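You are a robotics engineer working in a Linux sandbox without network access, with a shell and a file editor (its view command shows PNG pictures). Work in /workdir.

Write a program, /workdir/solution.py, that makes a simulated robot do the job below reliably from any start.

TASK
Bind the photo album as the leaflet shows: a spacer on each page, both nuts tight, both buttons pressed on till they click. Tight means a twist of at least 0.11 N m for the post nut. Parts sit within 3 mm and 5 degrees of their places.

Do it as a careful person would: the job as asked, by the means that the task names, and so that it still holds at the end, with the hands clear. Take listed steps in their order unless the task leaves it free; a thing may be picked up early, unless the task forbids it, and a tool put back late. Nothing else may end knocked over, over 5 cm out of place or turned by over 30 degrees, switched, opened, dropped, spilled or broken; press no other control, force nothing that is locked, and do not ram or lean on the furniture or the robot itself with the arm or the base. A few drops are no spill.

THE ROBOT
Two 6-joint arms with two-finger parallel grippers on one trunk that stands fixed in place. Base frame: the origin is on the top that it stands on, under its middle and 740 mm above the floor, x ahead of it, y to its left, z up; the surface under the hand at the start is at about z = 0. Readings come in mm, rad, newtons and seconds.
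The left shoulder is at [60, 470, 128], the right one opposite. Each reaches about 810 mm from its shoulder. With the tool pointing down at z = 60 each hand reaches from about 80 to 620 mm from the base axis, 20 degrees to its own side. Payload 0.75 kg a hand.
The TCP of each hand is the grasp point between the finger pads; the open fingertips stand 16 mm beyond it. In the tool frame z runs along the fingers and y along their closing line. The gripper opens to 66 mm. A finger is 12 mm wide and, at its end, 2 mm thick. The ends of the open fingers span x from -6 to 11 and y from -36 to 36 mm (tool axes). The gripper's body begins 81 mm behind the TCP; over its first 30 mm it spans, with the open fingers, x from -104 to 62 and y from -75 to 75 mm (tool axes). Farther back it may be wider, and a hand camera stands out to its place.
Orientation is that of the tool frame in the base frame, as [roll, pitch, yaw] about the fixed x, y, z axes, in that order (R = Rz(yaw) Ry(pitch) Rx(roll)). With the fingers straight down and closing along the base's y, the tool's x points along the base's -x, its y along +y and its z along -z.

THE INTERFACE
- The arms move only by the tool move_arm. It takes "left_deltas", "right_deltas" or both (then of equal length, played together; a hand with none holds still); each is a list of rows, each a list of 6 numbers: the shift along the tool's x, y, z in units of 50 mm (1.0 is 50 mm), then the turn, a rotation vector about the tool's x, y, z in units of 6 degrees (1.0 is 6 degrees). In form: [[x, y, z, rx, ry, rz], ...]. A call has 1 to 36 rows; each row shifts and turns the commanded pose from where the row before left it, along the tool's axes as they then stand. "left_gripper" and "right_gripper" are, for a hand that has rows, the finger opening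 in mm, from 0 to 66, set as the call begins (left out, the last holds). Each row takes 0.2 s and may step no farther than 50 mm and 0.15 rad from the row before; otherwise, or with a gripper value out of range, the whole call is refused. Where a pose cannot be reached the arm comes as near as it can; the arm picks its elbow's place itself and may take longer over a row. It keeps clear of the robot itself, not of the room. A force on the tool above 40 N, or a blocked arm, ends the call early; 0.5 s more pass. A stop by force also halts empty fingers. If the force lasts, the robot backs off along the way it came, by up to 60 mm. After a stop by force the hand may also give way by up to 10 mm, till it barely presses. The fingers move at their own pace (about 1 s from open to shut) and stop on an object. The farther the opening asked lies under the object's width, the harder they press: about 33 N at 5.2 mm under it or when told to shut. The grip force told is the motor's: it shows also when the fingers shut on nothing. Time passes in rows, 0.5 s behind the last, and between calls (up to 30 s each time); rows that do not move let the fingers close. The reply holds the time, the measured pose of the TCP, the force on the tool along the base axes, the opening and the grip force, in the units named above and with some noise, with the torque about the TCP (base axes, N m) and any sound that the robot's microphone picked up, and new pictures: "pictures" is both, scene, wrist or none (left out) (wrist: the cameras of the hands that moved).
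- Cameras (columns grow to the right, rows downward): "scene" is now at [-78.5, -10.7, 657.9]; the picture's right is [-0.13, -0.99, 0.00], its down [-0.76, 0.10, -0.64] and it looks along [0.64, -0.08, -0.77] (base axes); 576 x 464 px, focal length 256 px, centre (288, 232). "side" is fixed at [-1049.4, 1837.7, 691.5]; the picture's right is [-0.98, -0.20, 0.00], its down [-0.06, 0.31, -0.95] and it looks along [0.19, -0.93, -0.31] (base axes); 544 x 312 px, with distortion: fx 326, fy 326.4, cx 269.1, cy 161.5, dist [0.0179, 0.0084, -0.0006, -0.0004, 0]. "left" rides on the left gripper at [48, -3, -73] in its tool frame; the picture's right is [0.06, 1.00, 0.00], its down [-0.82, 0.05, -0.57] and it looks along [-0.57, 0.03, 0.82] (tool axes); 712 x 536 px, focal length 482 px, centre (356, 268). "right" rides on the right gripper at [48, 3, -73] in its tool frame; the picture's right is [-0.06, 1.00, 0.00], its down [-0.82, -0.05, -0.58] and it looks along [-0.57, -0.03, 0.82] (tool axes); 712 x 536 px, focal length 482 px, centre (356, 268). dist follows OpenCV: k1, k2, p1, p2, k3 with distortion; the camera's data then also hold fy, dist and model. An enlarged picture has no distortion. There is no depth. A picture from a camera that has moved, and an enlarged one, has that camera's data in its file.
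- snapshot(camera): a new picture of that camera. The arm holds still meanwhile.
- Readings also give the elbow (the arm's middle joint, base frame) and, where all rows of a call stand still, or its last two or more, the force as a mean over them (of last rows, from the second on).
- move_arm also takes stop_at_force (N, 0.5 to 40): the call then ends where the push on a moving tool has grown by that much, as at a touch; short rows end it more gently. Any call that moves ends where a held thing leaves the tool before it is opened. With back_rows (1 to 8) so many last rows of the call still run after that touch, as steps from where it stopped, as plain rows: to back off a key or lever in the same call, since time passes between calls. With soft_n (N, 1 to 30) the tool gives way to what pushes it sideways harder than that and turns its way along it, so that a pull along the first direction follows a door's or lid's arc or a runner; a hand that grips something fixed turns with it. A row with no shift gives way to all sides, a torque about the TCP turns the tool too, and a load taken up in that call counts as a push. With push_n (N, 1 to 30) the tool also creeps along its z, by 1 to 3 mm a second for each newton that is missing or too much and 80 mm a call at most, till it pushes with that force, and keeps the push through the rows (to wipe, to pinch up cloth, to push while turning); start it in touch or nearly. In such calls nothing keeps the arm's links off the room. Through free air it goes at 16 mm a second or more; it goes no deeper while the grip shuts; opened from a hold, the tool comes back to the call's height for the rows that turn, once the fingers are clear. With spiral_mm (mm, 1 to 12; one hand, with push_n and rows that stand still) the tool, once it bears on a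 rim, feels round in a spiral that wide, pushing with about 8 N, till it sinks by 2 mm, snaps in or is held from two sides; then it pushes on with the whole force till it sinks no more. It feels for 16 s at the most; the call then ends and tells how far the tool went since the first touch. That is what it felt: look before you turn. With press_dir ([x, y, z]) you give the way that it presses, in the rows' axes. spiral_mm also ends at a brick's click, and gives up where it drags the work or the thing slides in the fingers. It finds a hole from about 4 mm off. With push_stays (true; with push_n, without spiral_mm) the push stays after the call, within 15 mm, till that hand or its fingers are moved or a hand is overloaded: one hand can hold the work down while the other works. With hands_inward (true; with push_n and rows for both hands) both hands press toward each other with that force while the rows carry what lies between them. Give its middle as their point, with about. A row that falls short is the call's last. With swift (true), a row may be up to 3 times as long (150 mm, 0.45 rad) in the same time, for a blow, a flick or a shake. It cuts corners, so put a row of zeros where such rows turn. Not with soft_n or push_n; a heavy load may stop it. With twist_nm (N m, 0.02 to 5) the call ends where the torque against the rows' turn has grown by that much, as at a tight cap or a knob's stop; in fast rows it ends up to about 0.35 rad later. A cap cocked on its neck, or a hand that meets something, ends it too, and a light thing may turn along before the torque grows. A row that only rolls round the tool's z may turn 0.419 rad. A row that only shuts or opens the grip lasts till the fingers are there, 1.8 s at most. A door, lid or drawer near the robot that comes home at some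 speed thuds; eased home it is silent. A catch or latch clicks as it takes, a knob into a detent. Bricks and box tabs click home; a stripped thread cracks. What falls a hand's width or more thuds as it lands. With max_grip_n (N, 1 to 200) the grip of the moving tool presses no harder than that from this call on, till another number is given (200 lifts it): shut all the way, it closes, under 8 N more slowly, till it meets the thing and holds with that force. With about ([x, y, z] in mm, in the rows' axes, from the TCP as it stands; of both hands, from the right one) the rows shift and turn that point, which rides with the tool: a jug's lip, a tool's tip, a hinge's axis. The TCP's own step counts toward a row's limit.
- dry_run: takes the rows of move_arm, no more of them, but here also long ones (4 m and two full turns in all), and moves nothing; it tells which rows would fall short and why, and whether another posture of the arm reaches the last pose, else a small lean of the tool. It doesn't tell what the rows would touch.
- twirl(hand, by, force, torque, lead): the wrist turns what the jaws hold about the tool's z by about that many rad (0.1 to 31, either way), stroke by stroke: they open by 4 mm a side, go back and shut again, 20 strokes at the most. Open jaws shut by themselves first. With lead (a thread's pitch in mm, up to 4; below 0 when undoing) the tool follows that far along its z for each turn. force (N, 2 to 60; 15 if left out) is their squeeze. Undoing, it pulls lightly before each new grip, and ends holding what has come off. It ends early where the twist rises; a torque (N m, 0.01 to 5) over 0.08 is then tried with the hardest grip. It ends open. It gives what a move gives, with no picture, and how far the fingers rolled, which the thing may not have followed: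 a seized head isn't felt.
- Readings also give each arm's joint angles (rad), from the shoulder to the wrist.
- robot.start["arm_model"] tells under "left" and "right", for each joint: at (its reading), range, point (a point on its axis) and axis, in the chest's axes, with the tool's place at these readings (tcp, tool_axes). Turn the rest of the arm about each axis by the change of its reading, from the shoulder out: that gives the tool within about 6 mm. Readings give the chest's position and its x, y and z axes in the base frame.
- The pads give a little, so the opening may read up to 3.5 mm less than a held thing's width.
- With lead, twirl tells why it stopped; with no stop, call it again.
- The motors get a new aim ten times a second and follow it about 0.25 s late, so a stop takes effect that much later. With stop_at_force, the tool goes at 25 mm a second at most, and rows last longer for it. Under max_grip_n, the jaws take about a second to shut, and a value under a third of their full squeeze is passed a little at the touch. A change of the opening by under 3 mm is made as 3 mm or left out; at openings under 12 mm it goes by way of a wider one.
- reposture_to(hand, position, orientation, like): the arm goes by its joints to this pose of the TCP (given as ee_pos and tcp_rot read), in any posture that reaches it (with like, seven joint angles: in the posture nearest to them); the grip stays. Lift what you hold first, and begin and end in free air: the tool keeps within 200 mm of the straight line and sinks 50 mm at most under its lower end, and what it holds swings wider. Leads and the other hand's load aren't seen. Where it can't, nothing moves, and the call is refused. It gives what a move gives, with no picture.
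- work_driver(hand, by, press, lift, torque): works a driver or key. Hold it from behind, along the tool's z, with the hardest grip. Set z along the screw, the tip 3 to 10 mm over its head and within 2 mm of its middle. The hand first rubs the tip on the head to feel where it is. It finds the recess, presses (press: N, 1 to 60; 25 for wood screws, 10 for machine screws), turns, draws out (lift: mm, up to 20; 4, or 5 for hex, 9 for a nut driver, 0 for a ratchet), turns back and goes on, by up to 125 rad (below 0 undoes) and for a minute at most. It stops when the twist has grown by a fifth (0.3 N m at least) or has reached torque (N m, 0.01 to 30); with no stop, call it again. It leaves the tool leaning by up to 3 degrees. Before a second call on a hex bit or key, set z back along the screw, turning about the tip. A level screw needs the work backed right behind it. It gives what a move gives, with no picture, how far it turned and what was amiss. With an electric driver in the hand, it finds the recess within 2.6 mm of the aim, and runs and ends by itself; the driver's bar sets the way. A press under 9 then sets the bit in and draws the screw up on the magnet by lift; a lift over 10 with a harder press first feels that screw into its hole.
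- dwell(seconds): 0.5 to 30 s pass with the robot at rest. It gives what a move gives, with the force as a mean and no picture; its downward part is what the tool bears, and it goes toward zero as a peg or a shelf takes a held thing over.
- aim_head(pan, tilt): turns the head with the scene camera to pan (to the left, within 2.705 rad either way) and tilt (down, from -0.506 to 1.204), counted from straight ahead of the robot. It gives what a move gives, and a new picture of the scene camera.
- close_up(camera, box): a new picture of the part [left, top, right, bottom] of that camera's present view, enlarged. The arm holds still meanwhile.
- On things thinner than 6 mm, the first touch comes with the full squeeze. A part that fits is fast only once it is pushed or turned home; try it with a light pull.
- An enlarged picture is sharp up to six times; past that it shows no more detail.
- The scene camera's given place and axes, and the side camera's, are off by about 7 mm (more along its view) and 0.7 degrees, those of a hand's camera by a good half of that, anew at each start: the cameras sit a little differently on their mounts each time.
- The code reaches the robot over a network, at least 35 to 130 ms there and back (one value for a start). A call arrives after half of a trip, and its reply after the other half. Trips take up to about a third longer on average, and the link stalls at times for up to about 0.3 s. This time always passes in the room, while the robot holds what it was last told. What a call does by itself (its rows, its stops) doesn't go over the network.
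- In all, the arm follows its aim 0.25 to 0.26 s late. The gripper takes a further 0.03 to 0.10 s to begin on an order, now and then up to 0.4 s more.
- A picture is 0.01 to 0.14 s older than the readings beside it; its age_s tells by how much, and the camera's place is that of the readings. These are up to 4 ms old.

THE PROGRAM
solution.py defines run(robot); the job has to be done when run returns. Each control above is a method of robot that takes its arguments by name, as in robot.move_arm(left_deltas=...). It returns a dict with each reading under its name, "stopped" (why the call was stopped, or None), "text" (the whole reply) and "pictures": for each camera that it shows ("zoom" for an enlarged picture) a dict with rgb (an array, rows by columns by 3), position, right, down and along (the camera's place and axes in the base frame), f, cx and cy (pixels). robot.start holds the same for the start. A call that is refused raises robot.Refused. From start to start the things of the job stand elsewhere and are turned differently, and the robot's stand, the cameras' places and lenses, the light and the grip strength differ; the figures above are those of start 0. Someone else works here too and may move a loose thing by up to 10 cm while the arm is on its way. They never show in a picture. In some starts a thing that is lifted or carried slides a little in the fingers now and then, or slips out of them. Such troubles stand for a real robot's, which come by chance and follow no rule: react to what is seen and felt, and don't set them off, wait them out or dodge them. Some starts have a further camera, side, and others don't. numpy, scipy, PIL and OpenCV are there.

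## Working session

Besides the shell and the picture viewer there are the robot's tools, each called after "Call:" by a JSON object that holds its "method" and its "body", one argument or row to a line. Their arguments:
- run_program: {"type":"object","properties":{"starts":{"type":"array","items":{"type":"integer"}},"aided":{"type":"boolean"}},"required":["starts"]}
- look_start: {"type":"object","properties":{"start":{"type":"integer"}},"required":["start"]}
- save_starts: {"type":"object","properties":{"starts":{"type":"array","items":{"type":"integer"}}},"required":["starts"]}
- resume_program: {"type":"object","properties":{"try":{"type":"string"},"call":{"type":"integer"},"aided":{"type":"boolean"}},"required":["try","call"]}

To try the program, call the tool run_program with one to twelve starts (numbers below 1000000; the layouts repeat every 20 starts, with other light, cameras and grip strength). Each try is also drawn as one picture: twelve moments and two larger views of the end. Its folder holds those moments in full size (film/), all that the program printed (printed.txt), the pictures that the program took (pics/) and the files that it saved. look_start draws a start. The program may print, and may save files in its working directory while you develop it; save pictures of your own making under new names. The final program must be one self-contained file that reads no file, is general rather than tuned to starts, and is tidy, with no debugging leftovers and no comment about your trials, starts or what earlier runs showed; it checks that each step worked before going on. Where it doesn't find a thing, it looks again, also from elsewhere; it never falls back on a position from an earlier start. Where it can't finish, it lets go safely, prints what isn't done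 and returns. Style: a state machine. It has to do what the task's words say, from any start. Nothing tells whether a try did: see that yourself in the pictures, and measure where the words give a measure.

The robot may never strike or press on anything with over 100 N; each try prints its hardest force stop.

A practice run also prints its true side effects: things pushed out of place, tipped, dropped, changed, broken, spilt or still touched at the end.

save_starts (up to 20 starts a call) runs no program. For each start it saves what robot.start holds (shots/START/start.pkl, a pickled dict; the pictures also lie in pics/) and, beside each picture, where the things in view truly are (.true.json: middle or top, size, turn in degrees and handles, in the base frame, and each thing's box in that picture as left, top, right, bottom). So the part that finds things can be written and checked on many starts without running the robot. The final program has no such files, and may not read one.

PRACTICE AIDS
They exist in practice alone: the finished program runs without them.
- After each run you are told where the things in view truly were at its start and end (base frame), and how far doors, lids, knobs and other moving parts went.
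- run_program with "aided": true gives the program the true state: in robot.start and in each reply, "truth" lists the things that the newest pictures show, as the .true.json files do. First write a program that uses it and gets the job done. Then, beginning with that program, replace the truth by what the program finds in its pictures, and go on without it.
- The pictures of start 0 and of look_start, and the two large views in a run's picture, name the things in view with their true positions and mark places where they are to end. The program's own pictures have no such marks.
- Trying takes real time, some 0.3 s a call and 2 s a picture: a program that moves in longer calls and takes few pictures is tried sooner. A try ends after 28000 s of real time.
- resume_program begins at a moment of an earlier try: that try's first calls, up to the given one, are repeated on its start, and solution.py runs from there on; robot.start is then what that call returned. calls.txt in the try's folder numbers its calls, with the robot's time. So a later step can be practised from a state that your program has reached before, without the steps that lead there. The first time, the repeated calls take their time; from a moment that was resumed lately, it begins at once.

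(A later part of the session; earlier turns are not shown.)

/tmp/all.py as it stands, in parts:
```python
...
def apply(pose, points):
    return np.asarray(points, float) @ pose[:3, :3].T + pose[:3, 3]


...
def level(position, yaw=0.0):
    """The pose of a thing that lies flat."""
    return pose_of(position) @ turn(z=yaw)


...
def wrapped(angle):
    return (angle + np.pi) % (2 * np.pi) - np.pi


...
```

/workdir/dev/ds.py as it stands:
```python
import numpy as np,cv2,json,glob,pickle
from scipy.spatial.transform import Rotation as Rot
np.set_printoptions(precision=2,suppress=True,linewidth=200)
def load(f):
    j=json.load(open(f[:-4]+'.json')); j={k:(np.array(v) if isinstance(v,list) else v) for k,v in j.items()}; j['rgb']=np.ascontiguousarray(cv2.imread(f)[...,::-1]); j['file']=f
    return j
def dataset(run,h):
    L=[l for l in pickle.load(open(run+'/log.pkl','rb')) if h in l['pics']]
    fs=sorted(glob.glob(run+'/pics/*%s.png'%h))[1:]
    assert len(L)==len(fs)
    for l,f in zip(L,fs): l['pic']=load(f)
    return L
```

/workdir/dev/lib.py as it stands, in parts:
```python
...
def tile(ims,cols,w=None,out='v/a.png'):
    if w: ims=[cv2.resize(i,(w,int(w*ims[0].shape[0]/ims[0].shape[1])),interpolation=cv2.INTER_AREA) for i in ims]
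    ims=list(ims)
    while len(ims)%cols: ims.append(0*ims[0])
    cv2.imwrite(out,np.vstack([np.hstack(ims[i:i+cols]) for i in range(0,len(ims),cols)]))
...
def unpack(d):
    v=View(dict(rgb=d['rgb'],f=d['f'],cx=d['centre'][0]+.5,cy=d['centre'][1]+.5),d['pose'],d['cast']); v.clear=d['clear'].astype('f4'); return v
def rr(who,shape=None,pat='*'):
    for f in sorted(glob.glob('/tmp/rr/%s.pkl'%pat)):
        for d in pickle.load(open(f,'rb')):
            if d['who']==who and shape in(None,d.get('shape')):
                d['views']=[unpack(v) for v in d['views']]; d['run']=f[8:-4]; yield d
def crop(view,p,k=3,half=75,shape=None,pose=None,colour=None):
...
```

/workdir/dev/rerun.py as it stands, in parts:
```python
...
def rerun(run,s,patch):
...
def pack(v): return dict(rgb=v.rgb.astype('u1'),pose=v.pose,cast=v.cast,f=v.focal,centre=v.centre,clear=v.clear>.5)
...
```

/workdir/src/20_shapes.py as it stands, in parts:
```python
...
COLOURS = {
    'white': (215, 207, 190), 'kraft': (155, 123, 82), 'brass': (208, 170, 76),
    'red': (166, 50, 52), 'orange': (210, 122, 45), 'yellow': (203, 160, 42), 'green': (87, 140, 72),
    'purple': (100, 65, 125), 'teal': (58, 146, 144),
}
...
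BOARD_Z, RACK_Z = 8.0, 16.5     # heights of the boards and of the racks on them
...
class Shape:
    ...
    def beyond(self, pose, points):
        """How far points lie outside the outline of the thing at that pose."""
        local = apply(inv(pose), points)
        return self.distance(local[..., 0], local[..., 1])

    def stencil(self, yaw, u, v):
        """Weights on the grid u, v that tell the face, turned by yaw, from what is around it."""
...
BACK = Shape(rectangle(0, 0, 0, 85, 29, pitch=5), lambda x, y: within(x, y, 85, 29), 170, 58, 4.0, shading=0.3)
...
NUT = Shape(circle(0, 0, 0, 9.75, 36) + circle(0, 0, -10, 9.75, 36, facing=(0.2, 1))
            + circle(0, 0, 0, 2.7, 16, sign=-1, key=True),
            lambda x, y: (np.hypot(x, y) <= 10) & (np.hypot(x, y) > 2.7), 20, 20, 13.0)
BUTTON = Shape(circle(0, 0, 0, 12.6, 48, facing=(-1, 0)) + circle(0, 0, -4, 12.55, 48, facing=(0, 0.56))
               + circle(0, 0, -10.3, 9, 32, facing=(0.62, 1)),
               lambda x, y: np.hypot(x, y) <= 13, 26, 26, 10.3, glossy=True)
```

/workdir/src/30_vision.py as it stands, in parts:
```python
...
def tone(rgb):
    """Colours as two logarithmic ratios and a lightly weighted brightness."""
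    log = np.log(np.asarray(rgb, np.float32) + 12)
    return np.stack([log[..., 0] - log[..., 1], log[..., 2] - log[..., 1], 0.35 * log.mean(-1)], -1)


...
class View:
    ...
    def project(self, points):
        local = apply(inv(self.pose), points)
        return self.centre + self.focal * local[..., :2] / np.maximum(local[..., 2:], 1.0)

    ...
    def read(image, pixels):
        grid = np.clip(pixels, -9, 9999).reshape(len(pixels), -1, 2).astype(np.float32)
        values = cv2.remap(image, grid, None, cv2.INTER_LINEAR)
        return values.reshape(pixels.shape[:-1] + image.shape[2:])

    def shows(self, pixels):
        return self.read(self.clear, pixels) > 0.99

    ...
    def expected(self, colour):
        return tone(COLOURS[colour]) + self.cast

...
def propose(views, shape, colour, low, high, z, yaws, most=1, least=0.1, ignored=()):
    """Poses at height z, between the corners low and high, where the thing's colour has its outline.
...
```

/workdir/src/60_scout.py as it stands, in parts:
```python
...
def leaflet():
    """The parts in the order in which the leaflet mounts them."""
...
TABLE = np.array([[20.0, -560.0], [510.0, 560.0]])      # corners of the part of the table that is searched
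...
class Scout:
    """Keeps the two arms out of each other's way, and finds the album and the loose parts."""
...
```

```bash
cd /workdir; python3 - <<'E'
import json,glob
for s in list(range(20))+[41,38]:
    T={}
    for f in glob.glob('shots/%d/pics/*.true.json'%s):
        d=json.load(open(f))
        for t in d['things']:
            T[(t['name'],tuple(round(x) for x in t.get('centre',t.get('top',[0,0,0]))))]=t
    print(s,[ (k[0][:10],k[1][:2]) for k in sorted(T) if not any(w in k[0] for w in('page','spacer','cover'))])
E
```

```text
0 [('post nut', (163, 148)), ('post nut', (292, 370)), ('snap butto', (174, -208)), ('snap butto', (305, -477))]
1 [('post nut', (34, 226)), ('post nut', (246, 445)), ('snap butto', (60, -181)), ('snap butto', (248, -348))]
2 [('post nut', (211, 342)), ('post nut', (298, 344)), ('snap butto', (132, -256)), ('snap butto', (297, -413))]
3 [('post nut', (78, 307)), ('post nut', (292, 370)), ('snap butto', (107, -334)), ('snap butto', (329, -479))]
4 [('post nut', (238, 400)), ('post nut', (299, 363)), ('snap butto', (153, -308)), ('snap butto', (294, -394))]
5 [('post nut', (171, 341)), ('post nut', (296, 393)), ('snap butto', (248, -468)), ('snap butto', (297, -433))]
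6 [('post nut', (158, 366)), ('post nut', (243, 443)), ('snap butto', (108, -173)), ('snap butto', (248, -402))]
7 [('post nut', (160, 230)), ('post nut', (295, 344)), ('snap butto', (179, -365)), ('snap butto', (294, -422))]
8 [('post nut', (216, 279)), ('post nut', (293, 409)), ('snap butto', (52, -165)), ('snap butto', (290, -433))]
9 [('post nut', (123, 307)), ('post nut', (298, 350)), ('snap butto', (201, -196)), ('snap butto', (294, -422))]
10 [('post nut', (290, 425)), ('post nut', (295, 389)), ('snap butto', (55, -287)), ('snap butto', (298, -394))]
11 [('post nut', (120, 154)), ('post nut', (298, 373)), ('snap butto', (115, -267)), ('snap butto', (331, -485))]
12 [('post nut', (224, 336)), ('post nut', (296, 358)), ('snap butto', (120, -223)), ('snap butto', (312, -479))]
13 [('post nut', (216, 276)), ('post nut', (297, 362)), ('snap butto', (115, -254)), ('snap butto', (392, -478))]
14 [('post nut', (166, 161)), ('post nut', (293, 359)), ('snap butto', (168, -365)), ('snap butto', (294, -422))]
15 [('post nut', (117, 207)), ('post nut', (300, 373)), ('snap butto', (238, -480)), ('snap butto', (477, -354))]
16 [('post nut', (98, 326)), ('post nut', (292, 370)), ('snap butto', (229, -425)), ('snap butto', (298, -396))]
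17 [('post nut', (112, 308)), ('post nut', (290, 419)), ('snap butto', (118, -275)), ('snap butto', (346, -481))]
18 [('post nut', (173, 207)), ('post nut', (292, 370)), ('snap butto', (165, -231)), ('snap butto', (335, -479))]
19 [('post nut', (141, 203)), ('post nut', (293, 337)), ('snap butto', (180, -389)), ('snap butto', (294, -422))]
41 [('post nut', (34, 226)), ('post nut', (246, 445)), ('snap butto', (60, -181)), ('snap butto', (248, -348))]
38 [('post nut', (173, 207)), ('post nut', (292, 370)), ('snap butto', (165, -231)), ('snap butto', (335, -479))]
```

View /workdir/runs/027_start41/film/10_1109s.png

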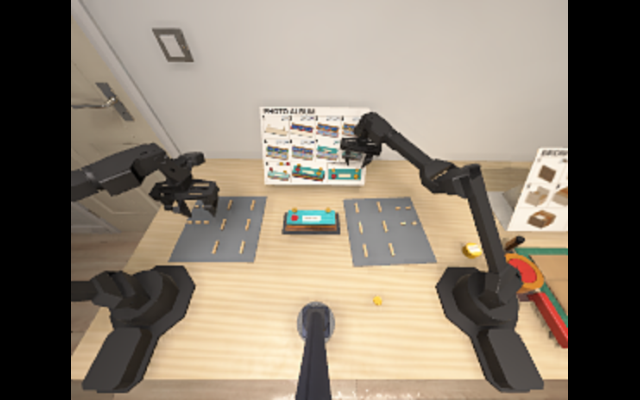

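```bash
cd /workdir; cat > dev/d1.py <<'E'
from lib import *
import json
def truth(s):
    T={}
    for f in glob.glob('/workdir/shots/%d/pics/*.true.json'%s):
        for t in json.load(open(f))['things']:
            if 'centre' in t and ('nut' in t['name'] or 'button' in t['name']): T[tuple(t['centre'])]=t['name']
    return T
seen=set()
for d in rr('sweep'):
    if d['run'] in seen: continue
    seen.add(d['run']); s=int(d['run'].split('_')[1]); T=truth(s)
    print(d['run'],np.round(d['album'][:2,3]),{tuple(int(x) for x in k):v[:6] for k,v in T.items()})
    for shape,col in((NUT,'brass'),(BUTTON,'red'),(BUTTON,'yellow')):
        ps=propose(d['views'],shape,col,*TABLE,shape.height+2,[0.],5,0.25,[(BACK,d['album'])])
        out=[]
        for p in ps:
            sc=[]
            for v in d['views']:
                if v.shows(v.project(apply(p,shape.points))).all():
                    q=p[:2,3]
                    u,w=np.mgrid[-19:20,-19:20]*1.
                    g=np.stack([u+q[0],w+q[1],0*u+p[2,3]],-1)
                    lk=np.exp(-(norm(tone(v.read(v.rgb,v.project(g)))-v.expected(col),axis=-1)/.4)**2)
                    r=int((np.hypot(shape.length,shape.width)/2+6)); uu,vv=np.mgrid[-19:20,-19:20]*1.
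                    sc.append((lk*shape.stencil(0,uu,vv)).sum())
            near=min(np.hypot(k[0]-p[0,3],k[1]-p[1,3]) for k in T)
            out.append('%s(%d,%d)%s'%('*' if near<20 else '',p[0,3],p[1,3],np.round(sc,2)))
        print('   ',col,' '.join(out))
E
cd dev; OMP_NUM_THREADS=1 python3 d1.py
```

```text
024_0 [377. -31.] {(292, 370, 14): 'post n', (163, 148, 7): 'post n', (305, -477, 6): 'snap b', (174, -208, 6): 'snap b'}
    brass *(297,369)[0.69 0.78 0.81] (477,298)[0.35 0.36 0.27 0.39] *(166,150)[0.19 0.63 0.65 0.26 0.28] (434,142)[0.26 0.26 0.27 0.28 0.26] (478,228)[0.32 0.34 0.33 0.31]
    red *(307,-478)[0.77 0.83 0.82 0.72] (377,-203)[0.21 0.32 0.35 0.41 0.39 0.37 0.39] (378,-353)[0.39 0.4 ] (378,-322)[0.32 0.32] (337,-201)[0.21 0.21 0.19 0.15 0.17]
    yellow *(176,-207)[0.7  0.05 0.51 0.17] (475,295)[0.32 0.32 0.31 0.22] (476,146)[0.27 0.19 0.27 0.25] (440,142)[0.11 0.08 0.05 0.17 0.18] (477,266)[0.24 0.24 0.16]
024_1 [324.  35.] {(246, 445, 14): 'post n', (34, 226, 7): 'post n', (248, -348, 13): 'snap b', (60, -181, 6): 'snap b'}
    brass *(250,462)[0.78 0.6  0.83 0.58] *(36,244)[0.17 0.67] (430,234)[0.23 0.29] (501,-134)[-0.05  0.02  0.49  0.3 ] (431,388)[0.21 0.23 0.28 0.24]
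    red *(247,-334)[0.22 0.75 0.68 0.82 0.45 0.47] (508,-31)[0.   0.44 0.41] (329,-268)[0.37 0.31 0.31 0.28] (322,-114)[0.33 0.29 0.31 0.39 0.37] (327,-190)[0.31 0.32 0.3  0.29 0.27]
    yellow (57,-158)[0.71 0.05 0.02 0.11] (430,385)[0.4  0.4  0.4  0.38] (430,237)[0.37] (208,-491)[ 0.55  0.17 -0.05] (507,-131)[-0.    0.    0.38  0.36]
024_11 [368. -22.] {(298, 373, 14): 'post n', (120, 154, 7): 'post n', (331, -485, 10): 'snap b', (115, -267, 6): 'snap b'}
    brass *(285,380)[0.52 0.81 0.67] *(110,159)[0.01 0.6  0.61 0.34 0.3 ] (423,153)[0.19 0.22 0.25 0.31] (465,309)[0.24 0.27 0.19 0.29] (467,176)[0.25 0.27 0.3  0.34]
    red *(330,-478)[0.51 0.5  0.7 ] (375,-208)[0.26 0.35 0.38 0.39 0.36 0.35] (372,-358)[0.37 0.37] (374,-329)[0.3  0.31] (376,-233)[0.22 0.25 0.3  0.28 0.27 0.27]
    yellow *(112,-264)[0.07 0.51 0.63 0.1  0.12] (463,307)[0.37 0.4  0.33 0.34] (465,156)[0.37 0.31 0.24 0.23] (263,-548)[0.06] (465,279)[0.29 0.28 0.26 0.25]
024_13 [376. -29.] {(297, 362, 14): 'post n', (216, 276, 8): 'post n', (392, -478, 6): 'snap b', (115, -254, 6): 'snap b'}
    brass *(299,363)[0.57 0.82 0.81] (439,137)[0.22 0.26 0.32 0.29] (479,293)[0.28 0.3  0.27 0.35] *(216,277)[0.6  0.33 0.32 0.74 0.47] (482,162)[0.24 0.27 0.3  0.38]
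    red *(394,-477)[0.79 0.73] (373,-327)[0.36 0.36] (374,-177)[0.29 0.31 0.38 0.41 0.32] (376,-204)[0.26 0.26 0.28 0.32 0.26 0.24 0.29] (375,-247)[0.3  0.31 0.28 0.29]
    yellow *(118,-255)[0.09 0.53 0.07 0.18] (478,290)[0.36 0.4  0.36 0.32] (480,140)[0.35 0.29 0.24 0.22] (482,191)[0.24 0.22 0.24] (481,259)[0.32 0.35 0.27]
024_14 [358. -24.] {(293, 359, 14): 'post n', (166, 161, 7): 'post n', (294, -422, 13): 'snap b', (168, -365, 6): 'snap b'}
    brass *(286,367)[0.53 0.76 0.79] *(154,175)[0.61 0.5 ] (461,285)[0.3  0.34 0.23 0.39] (457,212)[0.32 0.34 0.3 ] (418,288)[0.23 0.22 0.2  0.29]
    red (268,-414)[0.59 0.77 0.71] (360,-200)[0.27 0.34 0.37 0.39 0.35 0.37] (355,-350)[0.35 0.36] (360,-226)[0.18 0.23 0.3  0.29 0.26 0.26 0.31] (357,-300)[0.31]
    yellow (143,-353)[0.71 0.34 0.09] (459,282)[0.35 0.32 0.26 0.25] (450,134)[0.3  0.17 0.29 0.21] (424,289)[0.14 0.15 0.21 0.17] (232,-546)[0.38 0.04]
024_16 [369. -34.] {(292, 370, 14): 'post n', (98, 326, 7): 'post n', (298, -396, 13): 'snap b', (229, -425, 13): 'snap b'}
    brass *(294,368)[0.31 0.83 0.78] *(97,327)[ 0.69 -0.05 -0.14] (472,294)[0.31 0.26 0.35] (428,138)[0.21 0.25 0.27] (472,161)[0.27 0.28 0.27 0.37]
    red *(285,-399)[0.57 0.84 0.72] (374,-184)[0.27 0.35 0.39 0.36 0.31] (373,-333)[0.34 0.35] (375,-254)[0.26 0.32 0.28 0.26 0.28] (374,-305)[0.32 0.29 0.29]
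    yellow *(215,-427)[0.82 0.44 0.06] (471,291)[0.38 0.27] (246,-559)[0.43 0.06] (473,260)[0.31 0.21] (469,141)[0.34 0.21 0.18 0.19]
024_17 [359. -21.] {(290, 419, 8): 'post n', (112, 308, 7): 'post n', (346, -481, 9): 'snap b', (118, -275, 6): 'snap b'}
    brass (271,428)[0.74 0.55 0.68] *(94,316)[ 0.65 -0.11 -0.13] (454,308)[0.26 0.35 0.3  0.39] (413,153)[0.22 0.24 0.24 0.32 0.3 ] (457,176)[0.25 0.28 0.3  0.34]
    red *(329,-473)[0.77 0.78 0.85] (363,-200)[0.27 0.33 0.36 0.4  0.31 0.33 0.33] (364,-221)[0.18 0.26 0.3  0.28 0.25 0.24 0.26] (356,-351)[0.36 0.34] (362,-268)[0.32 0.29 0.28]
    yellow *(103,-268)[0.57 0.56 0.07 0.12] (453,306)[0.37 0.35 0.3  0.28] (454,156)[0.35 0.28 0.22 0.13] (455,276)[0.28 0.24 0.21] (456,211)[0.24 0.1 ]
024_3 [377. -38.] {(292, 370, 14): 'post n', (78, 307, 7): 'post n', (329, -479, 9): 'snap b', (107, -334, 6): 'snap b'}
    brass *(296,361)[0.71 0.52 0.84] *(82,298)[0.68 0.11 0.22] (476,291)[0.27 0.21 0.36] (433,135)[0.22 0.22 0.27 0.27] (478,157)[0.22 0.23 0.32 0.25]
    red *(329,-487)[0.75 0.75 0.82] (355,-209)[0.2  0.36 0.38 0.42 0.4  0.37] (374,-359)[0.4 0.4] (318,-213)[0.2  0.22 0.18 0.16 0.19] (359,-232)[0.18 0.26 0.3  0.3  0.27 0.23 0.29]
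    yellow *(108,-340)[0.67 0.23 0.09] (474,289)[0.36 0.31 0.29] (476,138)[0.33 0.25 0.26 0.23] (477,256)[0.29 0.26] (478,205)[0.26 0.19 0.27]
024_6 [330.  26.] {(243, 443, 14): 'post n', (158, 366, 7): 'post n', (248, -402, 13): 'snap b', (108, -173, 6): 'snap b'}
    brass *(254,452)[0.74 0.73 0.78 0.54] *(166,373)[ 0.65  0.7  -0.03  0.11] (431,355)[0.22 0.29 0.26 0.33 0.28] (430,199)[0.27 0.31] (506,-145)[-0.05  0.01  0.47  0.32]
    red *(248,-396)[0.54 0.82 0.69] (322,-175)[0.27 0.35 0.38 0.33 0.33] (331,-325)[0.38 0.39] (509,-41)[0.   0.52 0.31] (286,-173)[0.21 0.2  0.15 0.1  0.13 0.15]
    yellow *(109,-162)[0.67 0.03 0.23 0.42 0.06] (430,353)[0.39 0.42 0.37 0.34 0.35] (211,-499)[ 0.18 -0.03] (509,-141)[-0.    0.    0.43  0.31] (428,201)[0.36 0.31]
024_8 [383.  20.] {(293, 409, 14): 'post n', (216, 279, 9): 'post n', (290, -433, 10): 'snap b', (52, -165, 6): 'snap b'}
    brass *(298,409)[0.63 0.79 0.71] *(218,278)[0.51 0.62 0.69 0.61 0.24] (442,186)[0.21 0.25 0.35 0.32] (437,343)[0.2  0.18 0.18 0.23 0.22] (479,344)[0.23 0.26 0.28]
    red *(303,-436)[0.76 0.75 0.87] (386,-309)[0.46 0.4  0.34 0.36] (376,-157)[0.27 0.37 0.31 0.34] (374,201)[0.1  0.1  0.07 0.09 0.09 0.1  0.04] (383,-227)[0.37 0.31 0.32 0.27 0.29]
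    yellow *(62,-162)[0.6  0.02 0.01 0.1 ] (484,189)[0.39 0.32 0.18] (479,341)[0.39 0.39 0.35] (266,-515)[0.1] (484,238)[0.32 0.3 ]
027_38 [377. -25.] {(292, 370, 14): 'post n', (173, 207, 7): 'post n', (335, -479, 6): 'snap b', (165, -231, 6): 'snap b'}
    brass *(292,375)[0.23 0.82 0.66] *(172,210)[-0.06  0.67  0.37] (472,305)[0.28 0.37 0.29 0.42] (432,149)[0.22 0.27 0.34] (476,176)[0.24 0.32 0.36 0.35]
    red *(340,-475)[0.78 0.79 0.82 0.75] (387,-352)[0.41 0.32 0.33] (387,-201)[0.25 0.31 0.34 0.35 0.32] (388,-323)[0.32 0.26 0.27] (387,-282)[0.3  0.3  0.23 0.25]
    yellow *(169,-224)[0.46 0.   0.55 0.03] (470,303)[0.33 0.3  0.21 0.2 ] (474,205)[0.29 0.2  0.1 ] (473,152)[0.32 0.14 0.12 0.12] (434,306)[0.14 0.14 0.18 0.14]
027_41 [323.  30.] {(246, 445, 14): 'post n', (34, 226, 7): 'post n', (248, -348, 13): 'snap b', (60, -181, 6): 'snap b'}
    brass *(249,458)[0.73 0.73 0.29] *(33,238)[-0.11  0.49] (428,230)[0.28 0.37 0.43 0.27] (430,385)[0.18 0.28 0.26 0.24] (428,248)[0.3  0.35 0.3 ]
    red *(245,-338)[0.25 0.74 0.76 0.84 0.47] (506,-35)[0.   0.45 0.43] (328,-274)[0.4  0.24 0.27 0.25] (319,-118)[0.31 0.28 0.24 0.38 0.32] (283,-117)[0.24 0.24 0.21 0.17 0.12 0.11]
    yellow (428,382)[0.4  0.3  0.4  0.39] (505,-135)[-0.    0.    0.41  0.38] (508,-169)[ 0.32  0.18 -0.    0.    0.   -0.  ] (427,233)[0.35 0.21 0.36] (429,355)[0.32 0.29 0.19 0.29 0.27]
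```

```bash
cd /workdir; cat > dev/d2.py <<'E'
from lib import *
import json
def truth(s):
    T={}
    for f in glob.glob('/workdir/shots/%d/pics/*.true.json'%s):
        for t in json.load(open(f))['things']:
            if 'centre' in t and ('nut' in t['name'] or 'button' in t['name']): T[tuple(t['centre'])]=t['name']
    return T
seen=set(); ims=[]
for d in rr('sweep'):
    if d['run'] in seen: continue
    seen.add(d['run']); s=int(d['run'].split('_')[1]); T=truth(s)
    b=min([k for k in T if 'button' in T[k]],key=lambda k:k[0]); 
    off=np.r_[d['album'][:2,3]-min([(375,-30),(375,20),(325,20)],key=lambda a:norm(a-d['album'][:2,3])),0]
    p=np.array(b)+off; row=[]
    for v in d['views']:
        if v.shows(v.project(p[None])).all() and len(row)<5:
            row.append(crop(v,p,k=1,half=55))
    while len(row)<5: row.append(np.zeros((110,110,3),'u1'))
    cv2.putText(row[0],d['run'],(2,12),0,.4,(255,0,0))
    ims+=row
tile(ims,10,out='../v/a.png')
E
cd dev; OMP_NUM_THREADS=1 python3 d2.py
```

```text
(no output)
```

View /workdir/v/a.png

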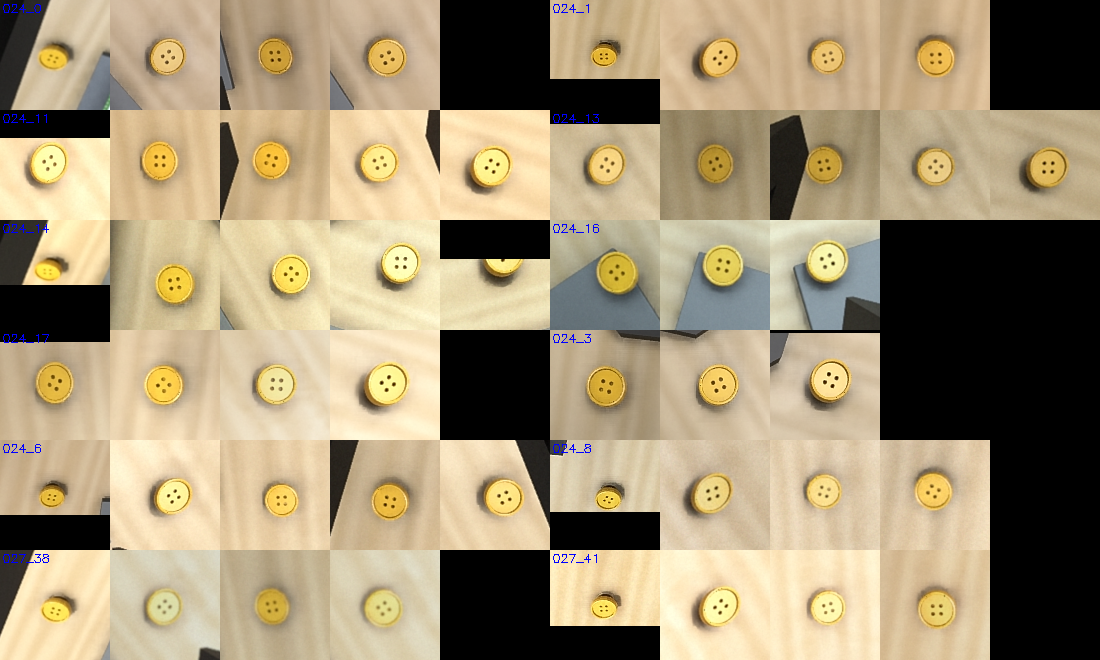

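Call:
{"method": "save_starts", "body": {
  "starts": [22,24,27,28,29,30,32,33,35,45,46,54,56]
}}

```text
shots/22: start.pkl, pics/000_scene.true.json, pics/000_right.true.json, pics/000_left.true.json, pics/000_side.true.json
shots/24: start.pkl, pics/000_scene.true.json, pics/000_right.true.json, pics/000_left.true.json, pics/000_side.true.json
shots/27: start.pkl, pics/000_scene.true.json, pics/000_right.true.json, pics/000_left.true.json, pics/000_side.true.json
shots/28: start.pkl, pics/000_scene.true.json, pics/000_right.true.json, pics/000_left.true.json, pics/000_side.true.json
shots/29: start.pkl, pics/000_scene.true.json, pics/000_right.true.json, pics/000_left.true.json, pics/000_side.true.json
shots/30: start.pkl, pics/000_scene.true.json, pics/000_right.true.json, pics/000_left.true.json, pics/000_side.true.json
shots/32: start.pkl, pics/000_scene.true.json, pics/000_right.true.json, pics/000_left.true.json, pics/000_side.true.json
shots/33: start.pkl, pics/000_scene.true.json, pics/000_right.true.json, pics/000_left.true.json, pics/000_side.true.json
shots/35: start.pkl, pics/000_scene.true.json, pics/000_right.true.json, pics/000_left.true.json, pics/000_side.true.json
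shots/45: start.pkl, pics/000_scene.true.json, pics/000_right.true.json, pics/000_left.true.json, pics/000_side.true.json
shots/46: start.pkl, pics/000_scene.true.json, pics/000_right.true.json, pics/000_left.true.json, pics/000_side.true.json
shots/54: start.pkl, pics/000_scene.true.json, pics/000_right.true.json, pics/000_left.true.json, pics/000_side.true.json
shots/56: start.pkl, pics/000_scene.true.json, pics/000_right.true.json, pics/000_left.true.json, pics/000_side.true.json
```

```bash
cd /workdir; cat > dev/resweep.py <<'E'
# replays runs up to the first sweep -> /tmp/sw/RUN_START.pkl
import sys,os,pickle
from rerun import rerun,pack
os.makedirs('/tmp/sw',exist_ok=True)
class Stop(BaseException): pass
for a in sys.argv[1:]:
    run,s=a.split('_'); s=int(s); out=[]
    def patch(m,rb):
        sw=m.Scout.sweep
        def sweep(self,offset=0.):
            sw(self,offset); out.append(dict(who='sweep',views=[pack(v) for v in self.views],album=self.album,cal=[a.calibration.numbers for a in self.arms])); raise Stop
        m.Scout.sweep=sweep
    try: rerun(run,s,patch)
    except Stop: pickle.dump(out,open('/tmp/sw/%s.pkl'%a,'wb'))
E
cd dev; export OMP_NUM_THREADS=1; (python3 resweep.py 024_0 024_1 024_3 024_5 024_6 024_8 024_11 024_13 024_14 024_16 024_17 024_19 025_0 025_6 025_38 025_22 025_24 025_27 & python3 resweep.py 025_28 025_29 025_30 025_32 025_33 025_35 027_38 027_41 027_43 027_45 027_46 027_48 027_51 027_53 027_54 027_56 027_57 027_59; wait) 2>&1 | tail; ls /tmp/sw | wc -l
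```

```text
36
```

```bash
cd /workdir; cat > dev/d3.py <<'E'
from lib import *
import json,time
def truth(s):
    T={}
    for f in glob.glob('/workdir/shots/%d/pics/*.true.json'%s):
        for t in json.load(open(f))['things']:
            if 'centre' in t: T[tuple(t['centre'])]=t
    return T
def sweeps():
    for f in sorted(glob.glob('/tmp/sw/*.pkl')):
        d=pickle.load(open(f,'rb'))[0]; d['views']=[unpack(v) for v in d['views']]; d['run']=f[8:-4]; yield d
def discs(views,shape,colour,low,high,z,most,ignored=(),mode=0):
    cell=1.5; r=shape.width/2; reach=int((r+8)/cell)
    xs, ys = (np.arange(low[i] - reach * cell, high[i] + reach * cell, cell) for i in (0, 1))
    grid = np.stack(np.meshgrid(xs, ys, [z], indexing='ij'), -1)[:, :, 0]
    hue=tone(COLOURS[colour])[:2]; way=hue/norm(hue)
    u,v=cell*np.mgrid[-reach:reach+1,-reach:reach+1]; rad,ang=np.hypot(u,v),np.arctan2(v,u)
    ks=[]
    for a in np.arange(8)*np.pi/4:
        sec=abs(wrapped(ang-a))<np.pi/7
        i,o=sec&(rad<r)&(rad>0.45*r),sec&(rad>r+2)&(rad<r+7); ks.append((i/i.sum()-o/o.sum()).astype('f4'))
    S=[]
    for view in views:
        px=view.project(grid); sh=view.shows(px)
        h=(tone(view.read(cv2.GaussianBlur(view.rgb,(0,0),.7),px))-view.cast)[...,:2]
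        y=(np.clip(h@way-abs(h@(way[::-1]*(1,-1))),0,norm(hue))/norm(hue)).astype('f4')
        sc=np.sort([cv2.filter2D(y,-1,k) for k in ks],0)[:3].mean(0)
        sc[cv2.erode(sh.astype('u1'),np.ones((2*int(r/cell)+1,)*2))==0]=0
        S.append(cv2.dilate(sc,np.ones((3,3))))
    S=np.sort(S,0); best=S[-2:].mean(0) if mode==0 else S[-1]
    for other,pose in ignored: best[other.beyond(pose,grid)<5]=0
    best,grid=best[reach:-reach,reach:-reach],grid[reach:-reach,reach:-reach]; out=[]
    while len(out)<most:
        at=np.unravel_index(best.argmax(),best.shape); out.append((grid[at],best[at])); best[norm(grid-grid[at],axis=2)<r+8]=0
    return out
if __name__=='__main__':
  for d in sweeps():
    s=int(d['run'].split('_')[1]); T=truth(s)
    off=np.r_[d['album'][:2,3]-min([(375,-30),(375,20),(325,20)],key=lambda a:norm(a-d['album'][:2,3])),0]
    line=d['run']; t0=time.time()
    for shape,col,w in((NUT,'brass','nut'),(BUTTON,'red','button'),(BUTTON,'yellow','button')):
        ps=discs(d['views'],shape,col,*TABLE,shape.height+2,4,[(BACK,d['album'])])
        line+=' | '
        for p,sc in ps:
            near=min(norm((k+off-p)[:2]) for k in T if w in T[k]['name'])
            line+=' *%.2f'%sc if near<22 else ' (%d,%d)%.2f'%(p[0],p[1],sc)
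    print(line,'%.1f'%(time.time()-t0),flush=True)
E
cd dev; OMP_NUM_THREADS=1 python3 d3.py
```

```text
024_0 |  *0.85 *0.62 (174,-210)0.56 (476,296)0.34 |  *0.78 (374,-204)0.20 (378,-354)0.17 (375,-254)0.14 |  *0.51 (296,368)0.27 (165,142)0.24 (477,148)0.18 10.7
024_1 |  *0.83 (504,-132)0.80 (57,-168)0.44 (428,386)0.40 |  *0.76 (506,-33)0.21 (324,-117)0.19 (330,-267)0.17 |  *0.41 (506,-132)0.28 (249,461)0.27 (429,386)0.23 9.8
024_11 |  *0.84 (110,-264)0.59 *0.59 (284,154)0.37 |  *0.44 (377,-209)0.20 (372,-360)0.17 (378,-243)0.14 |  *0.51 (284,379)0.27 (108,155)0.22 (462,305)0.21 9.7
024_13 |  *0.86 *0.64 (114,-255)0.52 (479,290)0.37 |  *0.72 (375,-177)0.19 (375,-327)0.15 (372,-297)0.14 |  *0.42 (299,362)0.26 (216,275)0.24 (479,292)0.19 9.7
024_14 |  *0.85 *0.51 (141,-354)0.48 (461,284)0.35 |  *0.66 (360,-201)0.21 (354,-351)0.16 (362,-234)0.14 |  *0.50 (285,367)0.27 (153,172)0.17 (461,278)0.17 11.8
024_16 |  *0.86 (213,-428)0.54 (471,292)0.34 (470,259)0.33 |  *0.75 (375,-185)0.19 (374,-284)0.15 (374,-332)0.14 |  *0.63 (293,367)0.28 (470,290)0.17 (471,142)0.15 10.8
024_17 |  *0.67 (101,-267)0.60 (455,307)0.37 (455,152)0.33 |  *0.74 (365,-203)0.23 (357,-351)0.16 (362,-231)0.14 |  *0.48 (270,425)0.21 (452,305)0.18 (453,271)0.17 10.6
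024_19 |  *0.87 *0.59 (179,-386)0.53 (491,293)0.33 |  *0.78 (389,-207)0.20 (383,-359)0.17 (386,-252)0.13 |  *0.60 (311,337)0.27 (155,206)0.19 (488,145)0.16 11.6
024_3 |  *0.86 (107,-341)0.56 *0.43 (473,289)0.35 |  *0.68 (356,-210)0.23 (375,-360)0.21 (371,-327)0.18 |  *0.47 (296,362)0.27 (477,140)0.19 (473,289)0.18 11.5
024_5 |  *0.84 (258,-459)0.71 *0.62 (485,322)0.36 |  *0.84 (374,-198)0.21 (395,-350)0.20 (390,-318)0.17 |  *0.76 (309,404)0.26 (477,176)0.22 (185,352)0.20 11.6
024_6 |  *0.81 (509,-143)0.81 *0.67 (107,-167)0.58 |  *0.66 (324,-176)0.20 (509,-44)0.18 (333,-324)0.17 |  *0.52 (509,-141)0.27 (252,449)0.26 (165,373)0.22 11.8
024_8 |  *0.87 *0.73 (60,-171)0.41 (480,341)0.38 |  *0.71 (378,-159)0.19 (387,-308)0.19 (381,-209)0.17 |  *0.36 (297,409)0.26 (218,277)0.23 (480,341)0.19 11.8
025_0 |  *0.86 *0.63 (174,-212)0.55 (477,296)0.34 |  *0.72 (375,-204)0.20 (381,-354)0.17 (378,-237)0.15 |  *0.43 (296,367)0.27 (165,142)0.24 (477,148)0.19 11.6
025_22 |  *0.84 *0.63 (123,-240)0.42 (471,283)0.33 |  *0.75 (366,-179)0.20 (377,-332)0.15 (371,-228)0.14 |  *0.43 (293,359)0.26 (206,358)0.23 (470,134)0.17 11.0
025_24 |  *0.85 (158,-311)0.61 *0.43 (303,136)0.37 |  *0.81 (396,-186)0.19 (389,-335)0.18 (393,-227)0.14 |  *0.57 (303,359)0.26 (483,287)0.19 (486,139)0.16 10.2
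025_27 |  *0.78 (158,-368)0.53 *0.53 (465,266)0.40 |  *0.70 (365,-215)0.21 (363,-366)0.15 (362,-258)0.14 |  *0.57 (285,338)0.24 (465,266)0.22 (147,224)0.20 12.3
025_28 |  *0.86 *0.74 (480,335)0.37 (303,179)0.36 |  *0.70 (371,-164)0.20 (380,-311)0.16 (375,-209)0.15 |  *0.35 (297,404)0.26 (219,272)0.22 (477,335)0.19 12.1
025_29 |  *0.85 (198,-209)0.59 *0.38 (293,146)0.35 |  *0.82 (383,-221)0.20 (380,-371)0.16 (378,-320)0.14 |  *0.60 (299,335)0.26 (479,292)0.18 (477,143)0.17 11.4
025_30 |  *0.85 *0.69 (44,-291)0.36 (470,311)0.35 |  *0.80 (366,-183)0.19 (371,-332)0.15 (366,-281)0.15 |  *0.33 (288,383)0.27 (282,419)0.22 (470,163)0.18 10.4
025_32 |  *0.79 *0.69 (104,-215)0.58 (462,284)0.34 |  *0.75 (366,-200)0.21 (368,-351)0.16 (369,-246)0.14 |  *0.44 (218,344)0.27 (287,367)0.26 (462,281)0.17 10.5
025_33 |  *0.84 (122,-257)0.59 *0.35 (485,256)0.33 |  *0.76 (381,-333)0.22 (384,-182)0.20 (384,-228)0.15 |  *0.43 (306,359)0.27 (224,271)0.22 (485,289)0.18 10.9
025_35 |  *0.85 *0.62 (245,-477)0.61 (306,152)0.40 |  *0.52 (375,-233)0.27 (354,-384)0.21 (359,-351)0.17 |  *0.70 (308,377)0.26 (489,304)0.21 (491,155)0.18 11.4
025_38 |  *0.78 *0.49 (168,-231)0.43 (470,304)0.35 |  *0.74 (386,-203)0.19 (392,-353)0.18 (390,-248)0.14 |  *0.38 (288,374)0.26 (470,305)0.17 (170,209)0.16 9.5
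025_6 |  *0.81 (509,-143)0.78 *0.67 (108,-167)0.58 |  *0.68 (324,-176)0.20 (509,-44)0.18 (329,-225)0.17 |  *0.46 (509,-141)0.26 (255,451)0.26 (168,373)0.23 11.4
027_38 |  *0.76 *0.49 (167,-227)0.40 (471,304)0.35 |  *0.78 (384,-203)0.19 (389,-354)0.19 (389,-236)0.15 |  *0.47 (291,374)0.26 (171,209)0.17 (471,304)0.16 11.4
027_41 |  *0.80 (503,-135)0.78 (426,383)0.40 (426,230)0.38 |  *0.77 (506,-35)0.21 (330,-272)0.19 (320,-122)0.19 |  *0.38 (504,-135)0.30 (248,457)0.28 (426,383)0.22 9.6
027_43 |  *0.84 (114,-333)0.51 (287,149)0.40 (282,299)0.39 |  *0.71 (359,-195)0.24 (384,-345)0.22 (378,-314)0.20 |  *0.47 (282,374)0.26 (461,305)0.23 (471,158)0.21 11.9
027_45 |  *0.85 (260,-482)0.73 *0.61 (480,301)0.35 |  *0.77 (375,-222)0.23 (392,-372)0.19 (389,-341)0.17 |  *0.72 (303,382)0.27 (180,329)0.19 (480,299)0.19 9.4
027_46 |  *0.70 (114,-188)0.55 *0.52 (426,337)0.42 |  *0.70 (332,-192)0.21 (344,-344)0.20 (341,-311)0.18 |  *0.45 (248,433)0.23 (425,335)0.20 (162,353)0.20 10.7
027_48 |  *0.86 *0.69 (476,340)0.34 (302,185)0.32 |  *0.73 (372,-158)0.21 (384,-306)0.20 (384,-278)0.15 |  *0.41 (294,410)0.28 (218,278)0.23 (474,340)0.16 9.7
027_51 |  *0.84 *0.61 (123,-272)0.45 (483,295)0.34 |  *0.43 (389,-219)0.20 (383,-371)0.17 (389,-252)0.14 |  *0.41 (303,370)0.25 (125,151)0.20 (483,146)0.17 9.8
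027_53 |  *0.76 (104,-251)0.61 (474,292)0.32 (471,259)0.30 |  *0.76 (365,-179)0.22 (363,-227)0.17 (360,-329)0.17 |  *0.45 (293,364)0.26 (210,277)0.17 (476,185)0.14 11.0
027_54 |  *0.81 (162,-360)0.55 *0.55 (459,286)0.35 |  *0.81 (375,-198)0.19 (378,-351)0.17 (378,-318)0.15 |  *0.56 (281,365)0.25 (155,158)0.24 (456,139)0.18 12.0
027_56 |  *0.80 (216,-422)0.56 (461,302)0.38 (281,151)0.34 |  *0.75 (374,-176)0.20 (374,-323)0.19 (375,-224)0.15 |  *0.59 (281,376)0.25 (461,301)0.20 (461,152)0.15 10.4
027_57 |  *0.68 (140,-270)0.45 *0.43 (483,308)0.36 |  *0.72 (405,-201)0.19 (398,-353)0.18 (399,-321)0.14 |  *0.41 (299,425)0.23 (482,308)0.20 (485,256)0.18 12.0
027_59 |  *0.80 *0.58 (168,-375)0.52 (465,308)0.36 |  *0.74 (374,-195)0.20 (374,-347)0.16 (372,-294)0.13 |  *0.57 (287,349)0.26 (131,214)0.19 (467,161)0.17 11.4
```

```bash
cd /workdir; cat > dev/d4.py <<'E'
from d3 import *
def prop(views, shape, colour, low, high, z, yaws, most=1, least=0.1, ignored=(),mode=0):
    cell = 1.0 if shape.round else 1.5
    reach = int((np.hypot(shape.length, shape.width) / 2 + 6) / cell)
    xs, ys = (np.arange(low[i] - reach * cell, high[i] + reach * cell, cell) for i in (0, 1))
    grid = np.stack(np.meshgrid(xs, ys, [z], indexing='ij'), -1)[:, :, 0]
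    likeness, seen = np.zeros(grid.shape[:2], np.float32), np.zeros(grid.shape[:2], bool)
    for view in views:
        pixels = view.project(grid)
        blur = max(0.3, 0.5 * cell * view.focal / norm(view.pose[:3, 3] - grid.mean((0, 1))))
        shows = view.shows(pixels)
        tones = tone(view.read(cv2.GaussianBlur(view.rgb, (0, 0), blur), pixels)[shows])
        if mode==0:
            l=np.exp(-(norm(tones - view.expected(colour), axis=1) / 0.4)**2)
        else:
            hue=tone(COLOURS[colour])[:2]; h=(tones-view.cast)[:,:2]
            l=np.clip((h@hue-abs(np.cross(h,hue)))/(hue@hue),0,1)
        likeness[shows] = np.maximum(likeness[shows], l)
        seen |= shows
    likeness[~seen] = 0.2
    for other, pose in ignored:
        likeness[other.beyond(pose, grid) < 5] = 0
    u, v = cell * np.mgrid[-reach:reach + 1, -reach:reach + 1]
    scores = [cv2.filter2D(likeness, -1, shape.stencil(yaw, u, v))[reach:-reach, reach:-reach] for yaw in yaws]
    best, which = np.max(scores, 0), np.argmax(scores, 0)
    grid, proposals = grid[reach:-reach, reach:-reach], []
    while len(proposals) < most and best.max() > least:
        at = np.unravel_index(best.argmax(), best.shape)
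        proposals.append((level(grid[at], yaws[which[at]]),best[at]))
        best[shape.beyond(proposals[-1][0], grid) < 8] = 0
    return proposals
import warnings; warnings.simplefilter('ignore')
for d in list(sweeps())[int(sys.argv[1])::2]:
    s=int(d['run'].split('_')[1]); T=truth(s)
    off=np.r_[d['album'][:2,3]-min([(375,-30),(375,20),(325,20)],key=lambda a:norm(a-d['album'][:2,3])),0]
    ign=[(BACK,d['album'])]
    for p in leaflet()[:11]:
        q=propose(d['views'],p.shape,p.colour,*TABLE,p.shape.height+RACK_Z,p.shape.yaws[::2],1,.2,ign)
        ign+=[(p.shape,x) for x in q]
    line=d['run']; t0=time.time()
    for shape,col,w in((NUT,'brass','nut'),(BUTTON,'red','button'),(BUTTON,'yellow','button')):
      for mode in (0,1):
        if (shape is NUT and mode) or (col=='red' and not mode): continue
        ps=prop(d['views'],shape,col,*TABLE,shape.height+2,[0.],4 if shape is NUT else 3,.1,ign,mode)
        line+=' | '
        for p,sc in ps:
            p=p[:3,3]; near=min(norm((k+off-p)[:2]) for k in T if w in T[k]['name'])
            line+=' *%.2f'%sc if near<22 else ' (%d,%d)%.2f'%(p[0],p[1],sc)
    print(line,flush=True)
E
cd dev; export OMP_NUM_THREADS=1; (timeout 570 python3 d4.py 0 > /tmp/a0 & timeout 570 python3 d4.py 1 > /tmp/a1; wait); sort /tmp/a0 /tmp/a1
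```

```text
bash:  9216 Killed                     timeout 570 python3 d4.py 1 > /tmp/a1
bash:  9215 Killed                     timeout 570 python3 d4.py 0 > /tmp/a0
```

```bash
cd /workdir/dev; free -g | head -2; sed -i 's/for d in list(sweeps())\[int(sys.argv\[1\])::2\]:/for d in itertools.islice(sweeps(),int(sys.argv[1]),None,2):/' d4.py; export OMP_NUM_THREADS=1; (timeout 570 python3 d4.py 0 > /tmp/a0 & timeout 570 python3 d4.py 1 > /tmp/a1; wait); sort /tmp/a0 /tmp/a1
```

```text
               total        used        free      shared  buff/cache   available
Mem:               3           0           3           0           0           3
024_0 |  *0.79 *0.47 (179,-212)0.35 (420,50)0.31 |  *0.86 |  *0.71 (166,145)0.27 (274,-560)0.25 |  *0.58 (298,369)0.43 (166,145)0.36
024_1 |  *0.72 *0.66 (501,-134)0.41 (501,-158)0.36 |  *0.66 (508,-31)0.52 (504,-67)0.43 |  *0.67 (208,-491)0.49 (507,-131)0.49 |  *0.53 (507,-131)0.49 (251,462)0.48
024_11 |  *0.77 *0.45 (106,-263)0.30 (261,-549)0.29 |  *0.73 |  *0.70 (263,-548)0.44 (110,155)0.31 |  *0.60 (285,380)0.46 (263,-548)0.40
024_13 |  *0.82 *0.43 (124,-257)0.34 (265,-556)0.30 |  *0.82 |  *0.59 (265,-556)0.36 (216,275)0.22 |  *0.53 (300,363)0.43 (217,277)0.36
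024_14 |  *0.77 *0.48 (231,-545)0.30 (137,-352)0.30 |  *0.82 |  *0.63 (232,-546)0.37 (152,167)0.29 |  *0.52 (287,367)0.44 (232,-545)0.33
024_16 |  *0.81 *0.61 (219,-425)0.36 (412,7)0.29 |  *0.82 |  *0.84 (246,-559)0.44 (294,368)0.18 |  *0.75 (294,368)0.44 (246,-558)0.38
024_17 |  *0.61 *0.57 (236,-552)0.30 (395,76)0.29 |  *0.88 |  *0.63 (234,-556)0.26 (268,-560)0.25 |  *0.57 (271,427)0.36 (96,316)0.31
024_19 |  *0.78 *0.49 (185,-390)0.35 (260,-553)0.30 |  *0.81 |  *0.80 (258,-553)0.36 (155,204)0.26 |  *0.66 (313,337)0.45 (155,205)0.35
024_3 |  *0.74 *0.62 (113,-343)0.36 (414,55)0.25 |  *0.88 (368,-211)0.11 |  *0.72 (262,-560)0.28 (82,299)0.17 |  *0.63 (297,362)0.47 (82,299)0.33
024_5 |  *0.80 *0.51 (266,-458)0.42 (275,-544)0.29 |  *0.67 (384,-197)0.29 (388,-218)0.17 |  *0.82 (298,-560)0.37 (274,-545)0.27 |  *0.76 (311,405)0.44 (184,354)0.37
024_6 |  *0.74 *0.56 (506,-145)0.42 (507,-168)0.37 |  *0.77 (509,-42)0.44 (509,-77)0.43 |  *0.62 (211,-499)0.51 (509,-141)0.48 |  *0.50 (509,-141)0.45 (254,451)0.44
024_8 |  *0.79 *0.51 (68,-174)0.34 (299,-527)0.26 |  *0.88 |  *0.54 (266,-515)0.42 (295,-522)0.33 |  (298,409)0.45 *0.44 (220,276)0.37
025_0 |  *0.78 *0.47 (180,-212)0.35 (420,50)0.31 |  *0.81 |  *0.66 (166,143)0.26 (277,-560)0.25 |  *0.55 (298,369)0.44 (166,143)0.34
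025_22 |  *0.80 *0.48 (132,-247)0.34 (406,83)0.31 |  *0.83 |  *0.67 (277,-560)0.37 (242,-554)0.25 |  *0.57 (294,359)0.42 (204,358)0.36
025_24 |  *0.77 *0.58 (165,-316)0.32 (419,63)0.31 |  *0.84 |  *0.72 (266,-559)0.30 (304,361)0.16 |  *0.54 (304,361)0.44 (242,397)0.33
025_27 |  *0.75 *0.54 (165,-377)0.30 (398,60)0.29 |  *0.85 |  *0.73 (240,-560)0.35 (149,223)0.27 |  *0.53 (286,338)0.43 (149,223)0.35
025_28 |  *0.75 *0.49 (422,-69)0.31 (63,-174)0.29 |  *0.87 |  *0.67 (251,-537)0.41 (263,-512)0.40 |  *0.55 (299,405)0.46 (220,273)0.40
025_29 |  *0.79 *0.58 (202,-215)0.35 (419,39)0.28 |  *0.80 |  *0.80 (125,295)0.19 (301,336)0.15 |  *0.64 (301,336)0.44 (125,295)0.33
025_30 |  *0.80 *0.69 (47,-287)0.39 (258,-512)0.27 |  *0.79 |  *0.50 (269,-533)0.47 (248,-511)0.47 |  *0.53 (269,-532)0.43 (290,384)0.43
025_32 |  *0.78 *0.60 (239,-550)0.38 (103,-212)0.35 |  *0.83 |  *0.39 (237,-553)0.30 (218,346)0.29 |  *0.45 (218,346)0.42 (288,368)0.42
025_33 |  *0.79 *0.44 (427,51)0.31 (274,-560)0.31 |  *0.79 |  *0.58 (272,-560)0.30 (223,273)0.29 |  *0.51 (307,360)0.45 (223,273)0.38
025_35 |  *0.80 *0.57 (246,-472)0.41 (270,-552)0.35 |  *0.80 |  *0.83 (272,-550)0.29 (124,214)0.20 |  *0.73 (309,378)0.44 (123,213)0.34
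025_38 |  *0.79 *0.48 (275,-551)0.36 (418,56)0.32 |  *0.84 |  *0.51 (172,204)0.28 (277,-552)0.27 |  *0.42 (290,374)0.42 (172,205)0.33
025_6 |  *0.70 *0.55 (505,-145)0.40 (508,-167)0.33 |  *0.72 (509,-42)0.46 (509,-79)0.42 |  *0.57 (509,-141)0.48 (212,-499)0.47 |  *0.47 (256,452)0.46 (509,-141)0.44
027_38 |  *0.79 *0.52 (269,-552)0.36 (419,58)0.35 |  *0.83 |  *0.61 (173,207)0.30 (272,-552)0.26 |  *0.51 (292,375)0.43 (173,207)0.36
027_41 |  *0.74 *0.48 (500,-139)0.36 (500,-161)0.35 |  *0.68 (506,-35)0.49 (503,-71)0.43 |  (505,-135)0.52 (508,-169)0.49 (210,-495)0.39 |  (505,-135)0.46 (249,458)0.44 (506,-167)0.42
027_43 |  *0.80 *0.60 (122,-336)0.34 (277,-551)0.30 |  *0.89 |  *0.67 (277,-550)0.26 (296,-560)0.20 |  *0.59 (283,375)0.43 (71,307)0.31
027_45 |  *0.80 *0.52 (259,-477)0.43 (426,38)0.33 |  *0.72 (387,-222)0.10 |  *0.81 (179,333)0.22 (304,383)0.16 |  *0.73 (305,383)0.43 (179,331)0.32
027_46 |  *0.73 *0.47 (373,99)0.36 (223,-518)0.35 |  *0.84 (509,-93)0.35 (509,-57)0.26 |  *0.35 (226,-518)0.27 (245,-544)0.26 |  (249,433)0.40 (164,353)0.36 *0.36
027_48 |  *0.71 *0.50 (65,-170)0.32 (423,-62)0.28 |  *0.89 |  *0.63 (270,-507)0.40 (294,-529)0.37 |  *0.48 (295,411)0.46 (219,277)0.42
```

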